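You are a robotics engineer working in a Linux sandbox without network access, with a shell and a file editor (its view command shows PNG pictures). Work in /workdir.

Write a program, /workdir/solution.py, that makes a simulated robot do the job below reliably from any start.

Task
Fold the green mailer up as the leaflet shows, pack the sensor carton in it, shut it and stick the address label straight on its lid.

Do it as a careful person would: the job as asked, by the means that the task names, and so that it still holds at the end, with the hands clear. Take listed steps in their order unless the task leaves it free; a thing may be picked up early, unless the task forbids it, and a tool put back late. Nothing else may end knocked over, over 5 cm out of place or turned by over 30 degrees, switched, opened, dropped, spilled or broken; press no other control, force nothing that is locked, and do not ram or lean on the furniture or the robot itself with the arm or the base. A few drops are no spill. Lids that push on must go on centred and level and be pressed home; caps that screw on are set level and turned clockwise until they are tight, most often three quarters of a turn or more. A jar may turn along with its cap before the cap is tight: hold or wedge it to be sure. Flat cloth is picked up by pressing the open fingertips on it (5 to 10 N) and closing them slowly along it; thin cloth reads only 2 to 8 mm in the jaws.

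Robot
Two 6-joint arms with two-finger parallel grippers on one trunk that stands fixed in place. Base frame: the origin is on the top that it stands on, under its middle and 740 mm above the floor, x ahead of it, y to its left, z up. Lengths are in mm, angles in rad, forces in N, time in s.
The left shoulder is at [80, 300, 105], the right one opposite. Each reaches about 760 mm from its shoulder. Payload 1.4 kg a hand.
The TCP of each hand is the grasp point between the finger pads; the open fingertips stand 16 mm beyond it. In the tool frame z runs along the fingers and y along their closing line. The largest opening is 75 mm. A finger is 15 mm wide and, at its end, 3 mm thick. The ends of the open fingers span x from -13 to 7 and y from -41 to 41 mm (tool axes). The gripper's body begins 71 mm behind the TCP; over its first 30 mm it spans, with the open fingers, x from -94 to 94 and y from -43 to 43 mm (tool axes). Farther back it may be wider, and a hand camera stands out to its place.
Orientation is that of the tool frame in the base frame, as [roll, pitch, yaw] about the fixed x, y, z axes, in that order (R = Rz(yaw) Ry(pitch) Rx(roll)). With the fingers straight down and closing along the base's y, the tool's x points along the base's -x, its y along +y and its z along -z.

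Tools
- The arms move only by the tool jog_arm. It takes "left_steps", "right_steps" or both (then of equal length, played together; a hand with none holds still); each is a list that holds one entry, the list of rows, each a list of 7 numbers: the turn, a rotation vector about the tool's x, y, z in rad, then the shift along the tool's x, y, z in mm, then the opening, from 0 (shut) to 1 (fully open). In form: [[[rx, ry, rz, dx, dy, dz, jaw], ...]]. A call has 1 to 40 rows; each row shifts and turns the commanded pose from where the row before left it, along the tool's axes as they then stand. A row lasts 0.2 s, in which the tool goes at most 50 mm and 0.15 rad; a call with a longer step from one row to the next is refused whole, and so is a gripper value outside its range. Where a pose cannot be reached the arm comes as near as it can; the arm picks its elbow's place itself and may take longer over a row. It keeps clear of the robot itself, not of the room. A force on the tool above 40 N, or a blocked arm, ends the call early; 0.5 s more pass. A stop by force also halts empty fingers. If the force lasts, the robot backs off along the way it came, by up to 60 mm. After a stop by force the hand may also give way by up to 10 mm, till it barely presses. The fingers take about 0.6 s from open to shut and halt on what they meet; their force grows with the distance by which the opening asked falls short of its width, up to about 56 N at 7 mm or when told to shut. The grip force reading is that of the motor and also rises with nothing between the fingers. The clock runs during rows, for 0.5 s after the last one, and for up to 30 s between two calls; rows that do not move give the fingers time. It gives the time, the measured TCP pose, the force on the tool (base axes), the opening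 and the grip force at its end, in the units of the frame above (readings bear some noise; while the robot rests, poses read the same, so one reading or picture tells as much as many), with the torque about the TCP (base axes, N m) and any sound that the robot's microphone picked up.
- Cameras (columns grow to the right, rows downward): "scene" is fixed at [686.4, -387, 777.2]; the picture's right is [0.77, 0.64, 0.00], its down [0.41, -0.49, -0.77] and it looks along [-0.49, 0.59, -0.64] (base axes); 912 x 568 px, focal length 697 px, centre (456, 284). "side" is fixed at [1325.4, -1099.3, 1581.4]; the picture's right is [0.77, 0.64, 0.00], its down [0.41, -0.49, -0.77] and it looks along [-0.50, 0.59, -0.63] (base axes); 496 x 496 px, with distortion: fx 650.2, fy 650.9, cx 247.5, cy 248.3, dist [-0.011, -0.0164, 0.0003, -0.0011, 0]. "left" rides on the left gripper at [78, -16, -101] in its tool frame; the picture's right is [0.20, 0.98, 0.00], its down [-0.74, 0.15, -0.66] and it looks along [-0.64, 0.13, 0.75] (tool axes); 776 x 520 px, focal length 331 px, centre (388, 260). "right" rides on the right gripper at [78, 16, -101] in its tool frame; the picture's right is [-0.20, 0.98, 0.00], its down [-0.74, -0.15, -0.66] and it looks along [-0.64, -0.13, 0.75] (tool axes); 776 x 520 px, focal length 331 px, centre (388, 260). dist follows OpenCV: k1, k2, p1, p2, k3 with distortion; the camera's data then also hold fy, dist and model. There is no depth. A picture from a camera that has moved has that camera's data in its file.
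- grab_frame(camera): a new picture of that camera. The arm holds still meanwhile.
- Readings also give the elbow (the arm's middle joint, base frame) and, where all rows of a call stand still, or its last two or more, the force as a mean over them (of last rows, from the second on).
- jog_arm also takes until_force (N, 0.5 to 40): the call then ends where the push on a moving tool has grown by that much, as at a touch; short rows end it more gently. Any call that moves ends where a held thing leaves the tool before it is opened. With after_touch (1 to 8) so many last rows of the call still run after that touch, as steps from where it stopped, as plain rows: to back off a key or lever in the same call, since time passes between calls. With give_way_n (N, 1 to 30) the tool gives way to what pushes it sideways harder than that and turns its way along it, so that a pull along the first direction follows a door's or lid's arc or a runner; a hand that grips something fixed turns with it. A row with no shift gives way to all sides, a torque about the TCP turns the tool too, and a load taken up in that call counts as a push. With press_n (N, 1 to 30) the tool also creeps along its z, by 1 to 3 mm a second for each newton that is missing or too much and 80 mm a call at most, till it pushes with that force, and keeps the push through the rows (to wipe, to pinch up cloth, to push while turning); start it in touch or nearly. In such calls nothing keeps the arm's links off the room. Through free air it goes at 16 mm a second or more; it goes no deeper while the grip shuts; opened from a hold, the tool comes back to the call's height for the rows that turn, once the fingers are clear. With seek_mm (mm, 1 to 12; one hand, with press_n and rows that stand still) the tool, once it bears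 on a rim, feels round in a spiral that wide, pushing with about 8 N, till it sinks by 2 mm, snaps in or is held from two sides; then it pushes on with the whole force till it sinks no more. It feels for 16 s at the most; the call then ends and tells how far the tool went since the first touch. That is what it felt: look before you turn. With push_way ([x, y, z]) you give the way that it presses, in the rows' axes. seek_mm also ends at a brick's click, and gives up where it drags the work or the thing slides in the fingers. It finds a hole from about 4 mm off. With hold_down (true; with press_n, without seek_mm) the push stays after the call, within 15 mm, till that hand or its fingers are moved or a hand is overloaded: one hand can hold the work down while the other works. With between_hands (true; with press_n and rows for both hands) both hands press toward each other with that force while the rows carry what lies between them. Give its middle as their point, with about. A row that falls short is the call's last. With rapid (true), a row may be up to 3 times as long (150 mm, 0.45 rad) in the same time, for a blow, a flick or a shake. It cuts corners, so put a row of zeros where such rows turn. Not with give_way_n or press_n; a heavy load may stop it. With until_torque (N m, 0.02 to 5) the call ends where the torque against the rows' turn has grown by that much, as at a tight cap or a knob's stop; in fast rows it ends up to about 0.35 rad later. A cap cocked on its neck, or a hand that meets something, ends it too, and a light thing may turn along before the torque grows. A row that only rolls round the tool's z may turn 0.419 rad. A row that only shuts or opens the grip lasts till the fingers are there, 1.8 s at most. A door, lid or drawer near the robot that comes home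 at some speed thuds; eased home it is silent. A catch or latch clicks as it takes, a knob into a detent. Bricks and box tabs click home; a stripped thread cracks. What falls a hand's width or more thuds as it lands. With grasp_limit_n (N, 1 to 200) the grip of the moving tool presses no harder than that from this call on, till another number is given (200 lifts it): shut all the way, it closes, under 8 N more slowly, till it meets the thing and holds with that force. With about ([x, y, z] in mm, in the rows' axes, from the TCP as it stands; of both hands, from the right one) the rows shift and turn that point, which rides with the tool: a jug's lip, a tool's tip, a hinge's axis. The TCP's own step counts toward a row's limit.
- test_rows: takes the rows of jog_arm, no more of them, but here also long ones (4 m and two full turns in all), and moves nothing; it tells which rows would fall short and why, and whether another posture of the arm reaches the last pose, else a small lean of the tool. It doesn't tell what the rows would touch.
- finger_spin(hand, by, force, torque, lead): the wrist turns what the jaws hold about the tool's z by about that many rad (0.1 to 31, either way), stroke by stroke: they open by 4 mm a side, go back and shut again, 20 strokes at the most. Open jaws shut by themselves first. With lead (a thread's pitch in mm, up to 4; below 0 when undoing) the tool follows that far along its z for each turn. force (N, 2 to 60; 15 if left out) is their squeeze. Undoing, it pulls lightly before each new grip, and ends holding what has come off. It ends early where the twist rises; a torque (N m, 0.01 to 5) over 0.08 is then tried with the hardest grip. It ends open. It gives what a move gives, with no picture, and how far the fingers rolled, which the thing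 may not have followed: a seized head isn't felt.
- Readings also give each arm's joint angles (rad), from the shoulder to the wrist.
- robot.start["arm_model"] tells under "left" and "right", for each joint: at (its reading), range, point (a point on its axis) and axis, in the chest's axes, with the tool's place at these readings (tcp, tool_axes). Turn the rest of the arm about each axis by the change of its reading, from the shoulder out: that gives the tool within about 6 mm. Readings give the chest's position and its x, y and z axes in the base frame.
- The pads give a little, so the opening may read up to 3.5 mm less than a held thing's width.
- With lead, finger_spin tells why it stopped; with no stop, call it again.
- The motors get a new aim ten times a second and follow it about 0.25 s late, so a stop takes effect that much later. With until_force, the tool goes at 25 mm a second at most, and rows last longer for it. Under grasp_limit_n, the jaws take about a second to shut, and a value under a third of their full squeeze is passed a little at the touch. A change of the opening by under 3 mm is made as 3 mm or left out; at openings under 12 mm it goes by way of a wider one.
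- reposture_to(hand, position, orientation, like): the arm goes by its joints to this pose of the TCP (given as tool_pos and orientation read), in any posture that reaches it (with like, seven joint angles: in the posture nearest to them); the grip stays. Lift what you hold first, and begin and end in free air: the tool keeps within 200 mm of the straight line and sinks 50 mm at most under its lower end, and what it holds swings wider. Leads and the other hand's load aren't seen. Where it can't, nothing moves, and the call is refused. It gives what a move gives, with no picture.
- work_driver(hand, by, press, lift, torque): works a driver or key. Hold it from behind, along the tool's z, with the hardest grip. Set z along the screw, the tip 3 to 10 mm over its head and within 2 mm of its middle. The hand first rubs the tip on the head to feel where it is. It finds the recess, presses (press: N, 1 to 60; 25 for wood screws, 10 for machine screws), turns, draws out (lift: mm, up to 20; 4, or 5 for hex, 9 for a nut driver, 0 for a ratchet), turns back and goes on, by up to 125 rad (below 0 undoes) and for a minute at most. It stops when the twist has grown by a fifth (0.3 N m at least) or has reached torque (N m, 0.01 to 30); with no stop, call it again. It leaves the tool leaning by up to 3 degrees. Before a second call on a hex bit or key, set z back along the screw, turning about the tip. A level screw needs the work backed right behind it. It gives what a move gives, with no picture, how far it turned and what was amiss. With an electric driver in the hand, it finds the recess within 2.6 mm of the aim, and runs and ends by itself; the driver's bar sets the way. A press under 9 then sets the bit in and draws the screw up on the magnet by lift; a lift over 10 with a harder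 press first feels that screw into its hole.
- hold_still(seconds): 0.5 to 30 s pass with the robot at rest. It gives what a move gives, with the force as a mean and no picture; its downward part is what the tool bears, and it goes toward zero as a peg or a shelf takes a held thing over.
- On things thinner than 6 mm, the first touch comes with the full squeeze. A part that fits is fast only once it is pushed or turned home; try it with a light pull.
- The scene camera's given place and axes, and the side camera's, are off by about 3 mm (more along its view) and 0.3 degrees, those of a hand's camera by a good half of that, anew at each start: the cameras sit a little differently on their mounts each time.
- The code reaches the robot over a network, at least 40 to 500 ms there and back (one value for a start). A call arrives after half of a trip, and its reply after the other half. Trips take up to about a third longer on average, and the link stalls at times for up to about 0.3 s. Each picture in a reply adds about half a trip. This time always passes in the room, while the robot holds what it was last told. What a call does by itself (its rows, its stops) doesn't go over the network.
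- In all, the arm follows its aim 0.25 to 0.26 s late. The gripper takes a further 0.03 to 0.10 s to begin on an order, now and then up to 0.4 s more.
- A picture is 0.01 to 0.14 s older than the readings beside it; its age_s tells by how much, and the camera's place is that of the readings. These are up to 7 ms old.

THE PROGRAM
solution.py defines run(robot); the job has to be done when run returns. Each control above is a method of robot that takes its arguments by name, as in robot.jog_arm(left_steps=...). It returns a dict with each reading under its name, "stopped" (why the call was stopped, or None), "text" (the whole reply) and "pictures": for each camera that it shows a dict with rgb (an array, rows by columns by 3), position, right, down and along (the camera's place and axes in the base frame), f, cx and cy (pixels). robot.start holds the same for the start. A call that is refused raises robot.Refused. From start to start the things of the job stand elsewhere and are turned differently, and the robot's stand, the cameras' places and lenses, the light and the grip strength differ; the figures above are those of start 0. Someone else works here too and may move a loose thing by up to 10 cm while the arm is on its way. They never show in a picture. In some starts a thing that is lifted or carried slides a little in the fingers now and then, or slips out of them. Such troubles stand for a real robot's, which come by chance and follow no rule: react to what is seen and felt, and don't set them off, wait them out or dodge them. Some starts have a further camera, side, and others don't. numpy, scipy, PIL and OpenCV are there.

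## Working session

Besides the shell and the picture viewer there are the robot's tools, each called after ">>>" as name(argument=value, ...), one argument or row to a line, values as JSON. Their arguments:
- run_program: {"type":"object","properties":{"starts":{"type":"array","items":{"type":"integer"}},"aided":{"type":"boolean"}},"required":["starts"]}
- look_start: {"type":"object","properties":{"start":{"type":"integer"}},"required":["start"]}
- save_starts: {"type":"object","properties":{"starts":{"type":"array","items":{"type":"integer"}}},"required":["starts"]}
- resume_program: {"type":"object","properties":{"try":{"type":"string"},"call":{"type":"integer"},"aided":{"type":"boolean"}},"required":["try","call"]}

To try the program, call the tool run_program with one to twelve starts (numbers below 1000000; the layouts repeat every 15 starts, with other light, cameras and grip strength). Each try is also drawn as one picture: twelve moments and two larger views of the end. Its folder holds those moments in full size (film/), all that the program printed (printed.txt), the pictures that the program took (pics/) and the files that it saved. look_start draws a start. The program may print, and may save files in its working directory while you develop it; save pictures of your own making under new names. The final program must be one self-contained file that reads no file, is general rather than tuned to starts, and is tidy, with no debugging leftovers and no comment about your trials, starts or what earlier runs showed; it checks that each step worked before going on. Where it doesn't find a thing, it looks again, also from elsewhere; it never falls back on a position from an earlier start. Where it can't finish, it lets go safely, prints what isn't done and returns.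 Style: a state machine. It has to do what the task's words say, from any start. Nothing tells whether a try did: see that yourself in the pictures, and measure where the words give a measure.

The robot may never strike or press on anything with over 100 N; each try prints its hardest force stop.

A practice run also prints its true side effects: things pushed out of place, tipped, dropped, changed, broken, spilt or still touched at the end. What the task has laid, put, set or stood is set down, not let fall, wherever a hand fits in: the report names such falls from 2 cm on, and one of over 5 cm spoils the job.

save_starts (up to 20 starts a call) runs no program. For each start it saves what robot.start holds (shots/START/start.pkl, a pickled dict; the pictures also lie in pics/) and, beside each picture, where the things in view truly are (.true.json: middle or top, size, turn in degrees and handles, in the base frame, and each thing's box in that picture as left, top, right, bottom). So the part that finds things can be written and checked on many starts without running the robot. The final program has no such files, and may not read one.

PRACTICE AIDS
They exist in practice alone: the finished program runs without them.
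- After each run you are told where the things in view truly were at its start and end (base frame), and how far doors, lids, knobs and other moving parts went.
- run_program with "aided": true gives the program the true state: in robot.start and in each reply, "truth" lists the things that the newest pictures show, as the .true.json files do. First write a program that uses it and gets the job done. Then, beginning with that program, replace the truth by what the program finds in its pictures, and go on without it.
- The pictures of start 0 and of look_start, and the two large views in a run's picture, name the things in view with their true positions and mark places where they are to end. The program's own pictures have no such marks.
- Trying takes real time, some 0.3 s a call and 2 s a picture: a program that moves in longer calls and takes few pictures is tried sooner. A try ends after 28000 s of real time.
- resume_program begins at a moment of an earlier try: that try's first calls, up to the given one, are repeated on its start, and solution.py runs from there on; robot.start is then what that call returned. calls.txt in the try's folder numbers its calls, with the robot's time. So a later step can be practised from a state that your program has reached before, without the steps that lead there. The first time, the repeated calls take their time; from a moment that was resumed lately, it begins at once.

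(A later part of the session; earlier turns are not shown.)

```bash
cd /workdir; ls -la src dev; wc src/*.py; cat src/a_geom.py
```

```text
dev:
total 392
drwxr-xr-x 3 agent agent   4096 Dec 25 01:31 .
drwxr-xr-x 9 agent agent   4096 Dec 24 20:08 ..
drwxr-xr-x 2 agent agent   4096 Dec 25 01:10 __pycache__
-rw-r--r-- 1 agent agent 106819 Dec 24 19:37 cal.pkl
-rw-r--r-- 1 agent agent   2449 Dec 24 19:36 cal.py
-rw-r--r-- 1 agent agent    762 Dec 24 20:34 des.py
-rw-r--r-- 1 agent agent   2215 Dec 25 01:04 dj.py
-rw-r--r-- 1 agent agent   2164 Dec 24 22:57 dry.py
-rw-r--r-- 1 agent agent   1806 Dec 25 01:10 exp.py
-rw-r--r-- 1 agent agent   4081 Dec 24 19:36 flat.py
-rw-r--r-- 1 agent agent   4292 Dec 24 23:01 h.py
-rw-r--r-- 1 agent agent    824 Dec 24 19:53 hand.py
-rw-r--r-- 1 agent agent   6955 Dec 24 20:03 lib.py
-rw-r--r-- 1 agent agent   1133 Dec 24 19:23 mont.py
-rw-r--r-- 1 agent agent   1360 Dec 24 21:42 o1.txt
-rw-r--r-- 1 agent agent   1346 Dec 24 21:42 o2.txt
-rw-r--r-- 1 agent agent  14230 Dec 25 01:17 old_a_geom.txt
-rw-r--r-- 1 agent agent  16143 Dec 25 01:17 old_b_vision.txt
-rw-r--r-- 1 agent agent  11661 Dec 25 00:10 old_e_pack_f2.txt
-rw-r--r-- 1 agent agent  11872 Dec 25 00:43 old_e_pack_squeeze.txt
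-rw-r--r-- 1 agent agent  10693 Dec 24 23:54 old_e_pack_wedge.txt
-rw-r--r-- 1 agent agent   4442 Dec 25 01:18 prim.py
-rw-r--r-- 1 agent agent    493 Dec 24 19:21 t1.py
-rw-r--r-- 1 agent agent    286 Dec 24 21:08 t10.py
-rw-r--r-- 1 agent agent   1000 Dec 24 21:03 t11.py
-rw-r--r-- 1 agent agent    540 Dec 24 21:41 t12.py
-rw-r--r-- 1 agent agent   2685 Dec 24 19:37 t2.py
-rw-r--r-- 1 agent agent    741 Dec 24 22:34 t20.py
-rw-r--r-- 1 agent agent    206 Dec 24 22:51 t21.py
-rw-r--r-- 1 agent agent    709 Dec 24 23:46 t22.py
-rw-r--r-- 1 agent agent   1788 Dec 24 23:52 t23.py
-rw-r--r-- 1 agent agent    262 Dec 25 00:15 t24.py
-rw-r--r-- 1 agent agent    970 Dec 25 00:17 t25.py
-rw-r--r-- 1 agent agent    315 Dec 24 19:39 t3.py
-rw-r--r-- 1 agent agent   1083 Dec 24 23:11 t30.py
-rw-r--r-- 1 agent agent   2093 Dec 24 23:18 t31.py
-rw-r--r-- 1 agent agent    955 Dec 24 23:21 t32.py
-rw-r--r-- 1 agent agent    731 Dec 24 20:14 t4.py
-rw-r--r-- 1 agent agent    986 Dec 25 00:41 t40.py
-rw-r--r-- 1 agent agent    627 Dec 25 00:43 t41.py
-rw-r--r-- 1 agent agent   1581 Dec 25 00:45 t42.py
-rw-r--r-- 1 agent agent    853 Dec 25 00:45 t43.py
-rw-r--r-- 1 agent agent    868 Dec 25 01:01 t44.py
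-rw-r--r-- 1 agent agent    840 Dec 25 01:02 t45.py
-rw-r--r-- 1 agent agent    378 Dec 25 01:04 t46.py
-rw-r--r-- 1 agent agent    467 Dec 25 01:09 t47.py
-rw-r--r-- 1 agent agent    654 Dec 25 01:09 t48.py
-rw-r--r-- 1 agent agent    374 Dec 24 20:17 t5.py
-rw-r--r-- 1 agent agent   1053 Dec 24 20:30 t6.py
-rw-r--r-- 1 agent agent    514 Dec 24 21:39 t7.py
-rw-r--r-- 1 agent agent    693 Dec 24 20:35 t8.py
-rw-r--r-- 1 agent agent    915 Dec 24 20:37 t9.py
-rw-r--r-- 1 agent agent    794 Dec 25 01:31 tf.py
-rw-r--r-- 1 agent agent   2368 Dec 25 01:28 tv.py
-rw-r--r-- 1 agent agent   1194 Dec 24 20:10 tv2.py
-rw-r--r-- 1 agent agent    487 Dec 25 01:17 tvd.py
-rw-r--r-- 1 agent agent   1233 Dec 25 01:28 tvp.py

src:
total 128
drwxr-xr-x 3 agent agent  4096 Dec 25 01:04 .
drwxr-xr-x 9 agent agent  4096 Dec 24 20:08 ..
drwxr-xr-x 2 agent agent  4096 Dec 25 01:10 __pycache__
-rw-r--r-- 1 agent agent 14854 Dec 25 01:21 a_geom.py
-rw-r--r-- 1 agent agent 25835 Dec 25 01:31 b_vision.py
-rw-r--r-- 1 agent agent 16843 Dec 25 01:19 c_motion.py
-rw-r--r-- 1 agent agent 28698 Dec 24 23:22 d_fold.py
-rw-r--r-- 1 agent agent 12435 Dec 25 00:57 e_pack.py
-rw-r--r-- 1 agent agent  2410 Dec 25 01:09 f_label.py
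   342   1986  14854 src/a_geom.py
   496   3062  25835 src/b_vision.py
   349   1938  16843 src/c_motion.py
   543   3402  28698 src/d_fold.py
   229   1466  12435 src/e_pack.py
    46    355   2410 src/f_label.py
  2005  12209 101075 total
import cv2
import numpy as np
from scipy.ndimage import map_coordinates
from scipy.spatial import ConvexHull, cKDTree
from scipy.spatial.transform import Rotation

LEFT, RIGHT = "left", "right"
HANDS = (LEFT, RIGHT)
X, Y, Z = np.eye(3)


# ---------------------------------------------------------------- geometry

def vec(*v):
    return np.array(v, float)


def unit(v):
    return np.asarray(v, float) / np.linalg.norm(v)


def sin(degrees):
    return np.sin(np.radians(degrees))


def cos(degrees):
    return np.cos(np.radians(degrees))


def cross(a, b):
    return vec(a[1] * b[2] - a[2] * b[1], a[2] * b[0] - a[0] * b[2], a[0] * b[1] - a[1] * b[0])


def rotv(v):
    return cv2.Rodrigues(np.asarray(v, float))[0]


def logv(R):
    return Rotation.from_matrix(R).as_rotvec()


def rot(axis, degrees):
    return rotv(np.asarray(axis, float) * np.radians(degrees))


def frame(p=(0, 0, 0), R=np.eye(3), blank=np.eye(4)):
    T = blank.copy()
    T[:3, :3], T[:3, 3] = R, p
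    return T


def inv(T):
    return frame(-T[:3, :3].T @ T[:3, 3], T[:3, :3].T)


def apply(T, points):
    return np.asarray(points, float) @ T[:3, :3].T + T[:3, 3]


def turn_about(point, axis, degrees):
    R = rot(axis, degrees)
    return frame(point - R @ point, R)


def blend(A, B, t):
    R = A[:3, :3] @ rotv(t * logv(A[:3, :3].T @ B[:3, :3]))
    return frame(A[:3, 3] * (1 - t) + B[:3, 3] * t, R)


def orthonormal(M):
    u, _, vt = np.linalg.svd(M)
    return u @ vt


def attitude(along, camera_side):
    """Tool axes with the fingers pointing `along` and the camera toward `camera_side`."""
    z = unit(along)
    x = unit(camera_side - z * (z @ camera_side))
    return np.array([x, cross(z, x), z]).T


def aimed(heading, pitch, roll):
    """Tool axes with the fingers toward `heading`, `pitch` under the level; the camera is on top at roll 0."""
    return rot(Z, heading) @ rot(Y, 90 + pitch) @ rot(Z, 180 + roll)


def placed(point, R, tool_point):
    """The tool pose with axes R that puts `tool_point` (tool frame) at `point`."""
    return frame(np.asarray(point, float) - R @ np.asarray(tool_point, float), R)


def cuboid(xs, ys, zs):
    return np.array([(x, y, z) for x in xs for y in ys for z in zs], float)


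# ---------------------------------------------------------------- the arms

JOINTS = [0, 1, 3, 4, 5, 6]
SERVO_STIFFNESS = vec(80, 80, 80, 10, 10, 10)  # N m / rad
TIP = vec(-3, 0, 16)                           # middle of the fingertips, tool frame
BALL = np.array([unit(p) for p in cuboid((-1, 0, 1), (-1, 0, 1), (-1, 0, 1)) if p.any()])


class Arm:
    """Kinematics of one arm, in terms of its readings."""

    def __init__(self, start, hand):
        model, chest = start["arm_model"][hand], vec(*start["chest position"])
        self.home = np.array(model["at"])[JOINTS]
        self.limits = np.array(model["range"])[JOINTS]
        self.points = np.array(model["point"])[JOINTS] + chest
        self.axes = np.array([unit(a) for a in np.array(model["axis"])[JOINTS]])
        self.tool = frame(model["tcp"] + chest, orthonormal(np.array(model["tool_axes"]).T))
        self.camera_y = -18 if hand == LEFT else 18
        self.parts = {}
        self.limits[1, 0] = -0.9    # the upper arm doesn't lean far back
        self.limits[2] = 0.35, 2.8  # the elbow is neither straight nor folded onto the arm
        wrist = self.points[5] + self.axes[5] * ((self.points[4] - self.points[5]) @ self.axes[5])
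        self.wrist = apply(inv(self.tool), wrist)
        self.radial, self.across = np.cross(self.axes[1], Z), np.cross(self.axes[5], self.axes[4])
        self.plane = [self.flat(point) for point in (*self.points[1:4], wrist)]

    def chain(self, q):
        """The tool pose, and a point on and the direction of each joint's axis."""
        T, points, axes = np.eye(4), [], []
        for p, a, d in zip(self.points, self.axes, q - self.home):
            points.append(apply(T, p))
            axes.append(T[:3, :3] @ a)
            R = rotv(a * d)
            T = T @ frame(p - R @ p, R)
        return T @ self.tool, np.array(points), np.array(axes)

    def pose(self, q):
        return self.chain(q)[0]

    def jacobian(self, q):
        T, points, axes = self.chain(q)
        return T, np.vstack([np.cross(axes, T[:3, 3] - points).T, axes.T])

    def flat(self, point):
        """A place in the arm's plane at its home readings, as reach + 1j * height."""
        return (point - self.points[0]) @ self.radial + 1j * point[2]

    def solve(self, T):
        """The joint angles for pose T, stops aside; None if it is too far."""
        wrist = apply(T, self.wrist) - self.points[0]
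        swing = np.angle((wrist[0] + 1j * wrist[1]) / (self.radial[0] + 1j * self.radial[1]))
        R = rotv(-swing * Z) @ T[:3, :3] @ self.tool[:3, :3].T
        now, home = R @ self.axes[5], self.axes[5]
        yaw = np.arcsin(home @ self.axes[1]) - np.arcsin(np.clip(now @ self.axes[1], -1, 1))
        yaw *= np.sign(self.across @ self.axes[1])
        pitch = -np.angle((now @ self.radial + 1j * now[2]) / (home @ self.radial + 1j * home[2]))
        shoulder, elbow, knuckle, rest = self.plane
        goal = (np.hypot(*wrist[:2]) + 1j * (wrist[2] + self.points[0][2])
                - (rest - knuckle) * np.exp(-1j * pitch) - shoulder)
        upper, fore = elbow - shoulder, knuckle - elbow
        cosine = (abs(goal) ** 2 + abs(upper) ** 2 - abs(fore) ** 2) / (2 * abs(goal) * abs(upper))
        if abs(cosine) > 1:
            return None
        raised = goal / abs(goal) * abs(upper) * np.exp(1j * np.arccos(cosine))
        first, second = -np.angle(raised / upper), -np.angle((goal - raised) / fore)
        rolled = (rotv(pitch * self.axes[1]) @ rotv(yaw * self.axes[4])).T @ R @ self.axes[4]
        roll = np.arctan2(rolled @ self.across, rolled @ self.axes[4])
        turns = vec(swing * self.axes[0][2], first, second - first, pitch - second, yaw, roll)
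        middle = self.limits.mean(1)
        return middle + (self.home + turns - middle + np.pi) % (2 * np.pi) - np.pi

    def margin(self, q):
        """The least distance of the joints from their stops."""
        return -np.inf if q is None else np.minimum(q - self.limits[:, 0], self.limits[:, 1] - q).min()

    def weight_torques(self, q):
        """Rough torques (N m) that the arm's own weight puts on its joints."""
        T, P, axes = self.chain(q)
        places = np.array([(P[1] + P[2]) / 2, (P[2] + P[3]) / 2, P[3], P[4], P[5], apply(T, (-44, 0, -90))])
        masses, borne_by = vec(1.4, 1.0, 0.4, 0.4, 0.4, 0.7), vec(1, 2, 3, 3, 4, 5)
        borne = masses * (borne_by >= np.arange(6)[:, None])
        levers = borne @ places - borne.sum(1)[:, None] * P
        return 9.8e-3 * (levers[:, 0] * axes[:, 1] - levers[:, 1] * axes[:, 0])

    def hand_parts(self, gap):
        """The convex bodies (tool frame) that cover the two fingers, the rail, the motor and the camera."""
        gap = round(gap)
        if gap not in self.parts:
            tip = np.array([(4, 0, 16), (-9, 0, 16), (4, 3, 16), (-9, 3, 16), (5, 0, -17), (-40, 0, -17),
                            (5, 8, -17), (-40, 8, -17)], float) + (0, gap / 2, 0)
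            root = np.array([(5, 0, -17), (-40, 0, -17), (5, 8, -17), (-40, 8, -17), (5, -2, -52), (5, 27, -42),
                             (-108, -2, -52), (-108, 34, -44)], float) + (0, gap / 2, 0)
            half, mirror = max(56, gap / 2 + 45), (1, -1, 1)
            self.parts[gap] = [Body(points) for points in (
                tip, tip * mirror, root, root * mirror, cuboid((-100, 5), (-half, half), (-82, -50)),
                cuboid((-76, -16), (-30, 30), (-215, -82)), cuboid((-16, 80), (-24, 24), (-124, -108)),
                BALL * 22 + (86, self.camera_y, -111))]
        return self.parts[gap]

    def links(self, joint_points, joint_axes):
        """The foot, the links and the wrist's motor as capsules: two ends and a radius each."""
        P = joint_points
        return [(P[0] * (1, 1, 0) + 30 * Z, P[1], 52), (P[1], P[2], 48), (P[2], P[3], 68), (P[3], P[5], 48),
                (P[4], P[4] + 28 * joint_axes[4], 38)]


class Body:
    """A convex body."""

    def __init__(self, points):
        hull = ConvexHull(points)
        self.corners, self.planes = points[hull.vertices], np.unique(hull.equations.round(4), axis=0)
        pairs = self.corners[:, None], self.corners[None]
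        spots = np.vstack([(pairs[0] * t + pairs[1] * (1 - t)).reshape(-1, 3) for t in (0, 0.2, 0.4)])
        self.cloud = np.vstack([self.corners, spots[np.unique((spots / 16).round(), axis=0, return_index=True)[1]]])

    def distance(self, points):
        return (points @ self.planes[:, :3].T + self.planes[:, 3]).max(1).min()


def capsule_distance(points, a, b, radius):
    along = np.clip((points - a) @ (b - a) / ((b - a) @ (b - a)), 0, 1)
    return np.linalg.norm(points - a - along[:, None] * (b - a), axis=1).min() - radius


# ---------------------------------------------------------------- the mailer
# Mailer frame: origin on the table under the middle of the base, x toward the front wall, z up.
# Sides are named by the sign of y.

CARD = 3.0
HALF_DEPTH, HALF_WIDTH = 56.5, 88.0
WALL = 58.0
SIDES = (1, -1)


class Panel:
    """One stiff panel of the blank; it folds upward about its crease."""

    def __init__(self, parent, crease, outward, corners, cut):
        self.parent = parent
        self.crease = vec(*crease, CARD / 2)
        self.outward = vec(*outward, 0)
        self.axis = np.cross(self.outward, Z)
        self.corners = np.array(corners, float)
        self.length = ((self.corners - crease) @ outward).max()
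        self.stiffness = 0.031 * np.ptp(self.corners @ self.axis[:2])  # N mm / degree
        hull = cv2.convexHull(self.corners.astype(np.float32))[:, 0].astype(float)
        edges = np.roll(hull, -1, 0) - hull
        inward = np.c_[-edges[:, 1], edges[:, 0]] / np.linalg.norm(edges, axis=1)[:, None]
        self.fence = inward, (inward * hull).sum(1)
        low, high = hull.min(0), hull.max(0)
        grid = cuboid(np.arange(low[0], high[0], 12), np.arange(low[1], high[1], 12), [0])[:, :2]
        rim = [a + e * t for a, e in zip(hull, edges) for t in np.arange(0, 1, 7 / np.linalg.norm(e))]
        cloud = np.vstack([grid[self.depth_inside(grid) > 4], rim])
        self.cloud = np.c_[cloud, np.full(len(cloud), CARD / 2)]
        self.faces = [np.c_[hull, np.full(len(hull), z)] for z in (0, CARD)]
        self.slab = np.vstack(self.faces)
        cuts, outline = self.along([np.array(line, float) for line in cut]), self.along([np.vstack([hull, hull[0]])])
        if len(cuts):
            outline = outline[cKDTree(cuts[:, :3]).query(outline[:, :3])[0] > 4]
        self.spots, self.normals = np.hsplit(np.vstack([cuts, outline]), 2)
        self.cut = np.arange(len(self.spots)) < len(cuts)

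    def along(self, lines):
        """Spots on these lines of the panel's rim, each followed by its outward normal."""
        rows = [np.zeros((0, 6))]
        for a, b in (pair for line in lines for pair in zip(line, line[1:])):
            count, normal = int(np.linalg.norm(b - a) / 4), unit((b - a)[::-1] * (1, -1))
            normal *= np.sign(normal @ (a - self.corners.mean(0)))
            rows += [np.r_[a + (b - a) * (i + 0.5) / count, 0, normal, 0] for i in range(count)]
        return np.vstack(rows)

    def depth_inside(self, xy):
        return (xy @ self.fence[0].T - self.fence[1]).min(-1)


def make_panels():
    def both(half):
        return half + [(u, -v) for u, v in half[::-1]]

    def each(*lines):
        return [[(u, s * v) for u, v in line] for line in lines for s in SIDES]

    tuck = [(-225, 73.3), (-258, 72.6), (-267.4, 69.2), (-273.2, 63), (-276.5, 55)]
    panels = {
        "base": Panel(None, (0, 0), (1, 0), both([(-56.5, 88), (56.5, 88)]),
                      each([(19, 80.0), (41, 80.0)], [(-19, 80.0), (-41, 80.0)])),
        "front": Panel("base", (56.5, 0), (1, 0), both([(56.5, 85), (114.5, 85)]),
                       each([(114.5, 12), (114.5, 84)])),
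        "back": Panel("base", (-56.5, 0), (-1, 0), both([(-56.5, 85), (-115, 85)]), []),
        "lid": Panel("back", (-115, 0), (-1, 0), both([(-115, 77), (-225, 77)]), []),
        "tuck": Panel("lid", (-225, 0), (-1, 0), both(tuck), [both(tuck)]),
    }
    for s in SIDES:
        def side(points):
            return [(u, s * v) for u, v in points]

        for wall, f in (("front", 1), ("back", -1)):
            ear = side([(f * u, v) for u, v in
                        [(112.5, 85), (111, 113), (97, 138), (63.5, 138), (60.5, 135), (60, 85)]])
            panels[wall + " ear", s] = Panel(wall, (0, s * 85), (0, s), ear, [ear])
        outer = side([(58.2, 88), (58.2, 146.4), (-58.2, 146.4), (-58.2, 88)])
        panels["outer", s] = Panel("base", (0, s * 88), (0, s), outer, [outer[:2], outer[2:]])
        panels["top", s] = Panel(("outer", s), (0, s * 146.4), (0, s),
                                 side([(54, 146.4), (54, 153), (-54, 153), (-54, 146.4)]), [])
        inner = side([(54, 153), (51.1, 209.6), (-51.1, 209.6), (-54, 153)])
        panels["inner", s] = Panel(("top", s), (0, s * 153), (0, s), inner,
                                   [side([(54, 153), (51.1, 209.6), (41, 209.6)]), side([(19, 209.6), (-19, 209.6)]),
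                                    side([(-41, 209.6), (-51.1, 209.6), (-54, 153)])])
        wing = side([(-218.3, 77), (-201.3, 126.7), (-164, 126.7), (-155, 121.5), (-142.6, 113), (-128.8, 101),
                     (-118.6, 85.3), (-117, 77)])
        panels["wing", s] = Panel("lid", (0, s * 77), (0, s), wing, [wing[:-1]])
    return panels


PANELS = make_panels()
CREASES = list(PANELS)[1:]


def hangs_on(name, crease):
    return name is not None and (name == crease or hangs_on(PANELS[name].parent, crease))


CARRIES = {crease: np.array([hangs_on(name, crease) for name in PANELS]) for crease in CREASES}


def panel_frames(base, angles):
    """For each panel the motion that takes it from the flat blank to where it is."""
    frames = {"base": base}
    for name in CREASES:
        panel = PANELS[name]
        frames[name] = frames[panel.parent] @ turn_about(panel.crease, panel.axis, angles[name])
    return frames


def panels_hit(frames, eye, points):
    """For each panel, how far along the rays from `eye` (1 = at `points`) it is met; inf for a miss."""
    hits = []
    for name, T in frames.items():
        start, rays = apply(inv(T), eye), T[:3, :3].T @ (points - eye).T
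        face = CARD if start[2] > CARD / 2 else 0.0
        t = (face - start[2]) / np.where(np.abs(rays[2]) < 1e-9, 1e-9, rays[2])
        inward, limits = PANELS[name].fence
        inside = (inward @ (start[:2, None] + rays[:2] * t) > limits[:, None]).all(0)
        hits.append(np.where(inside & (t > 0), t, np.inf))
    return np.array(hits)
```

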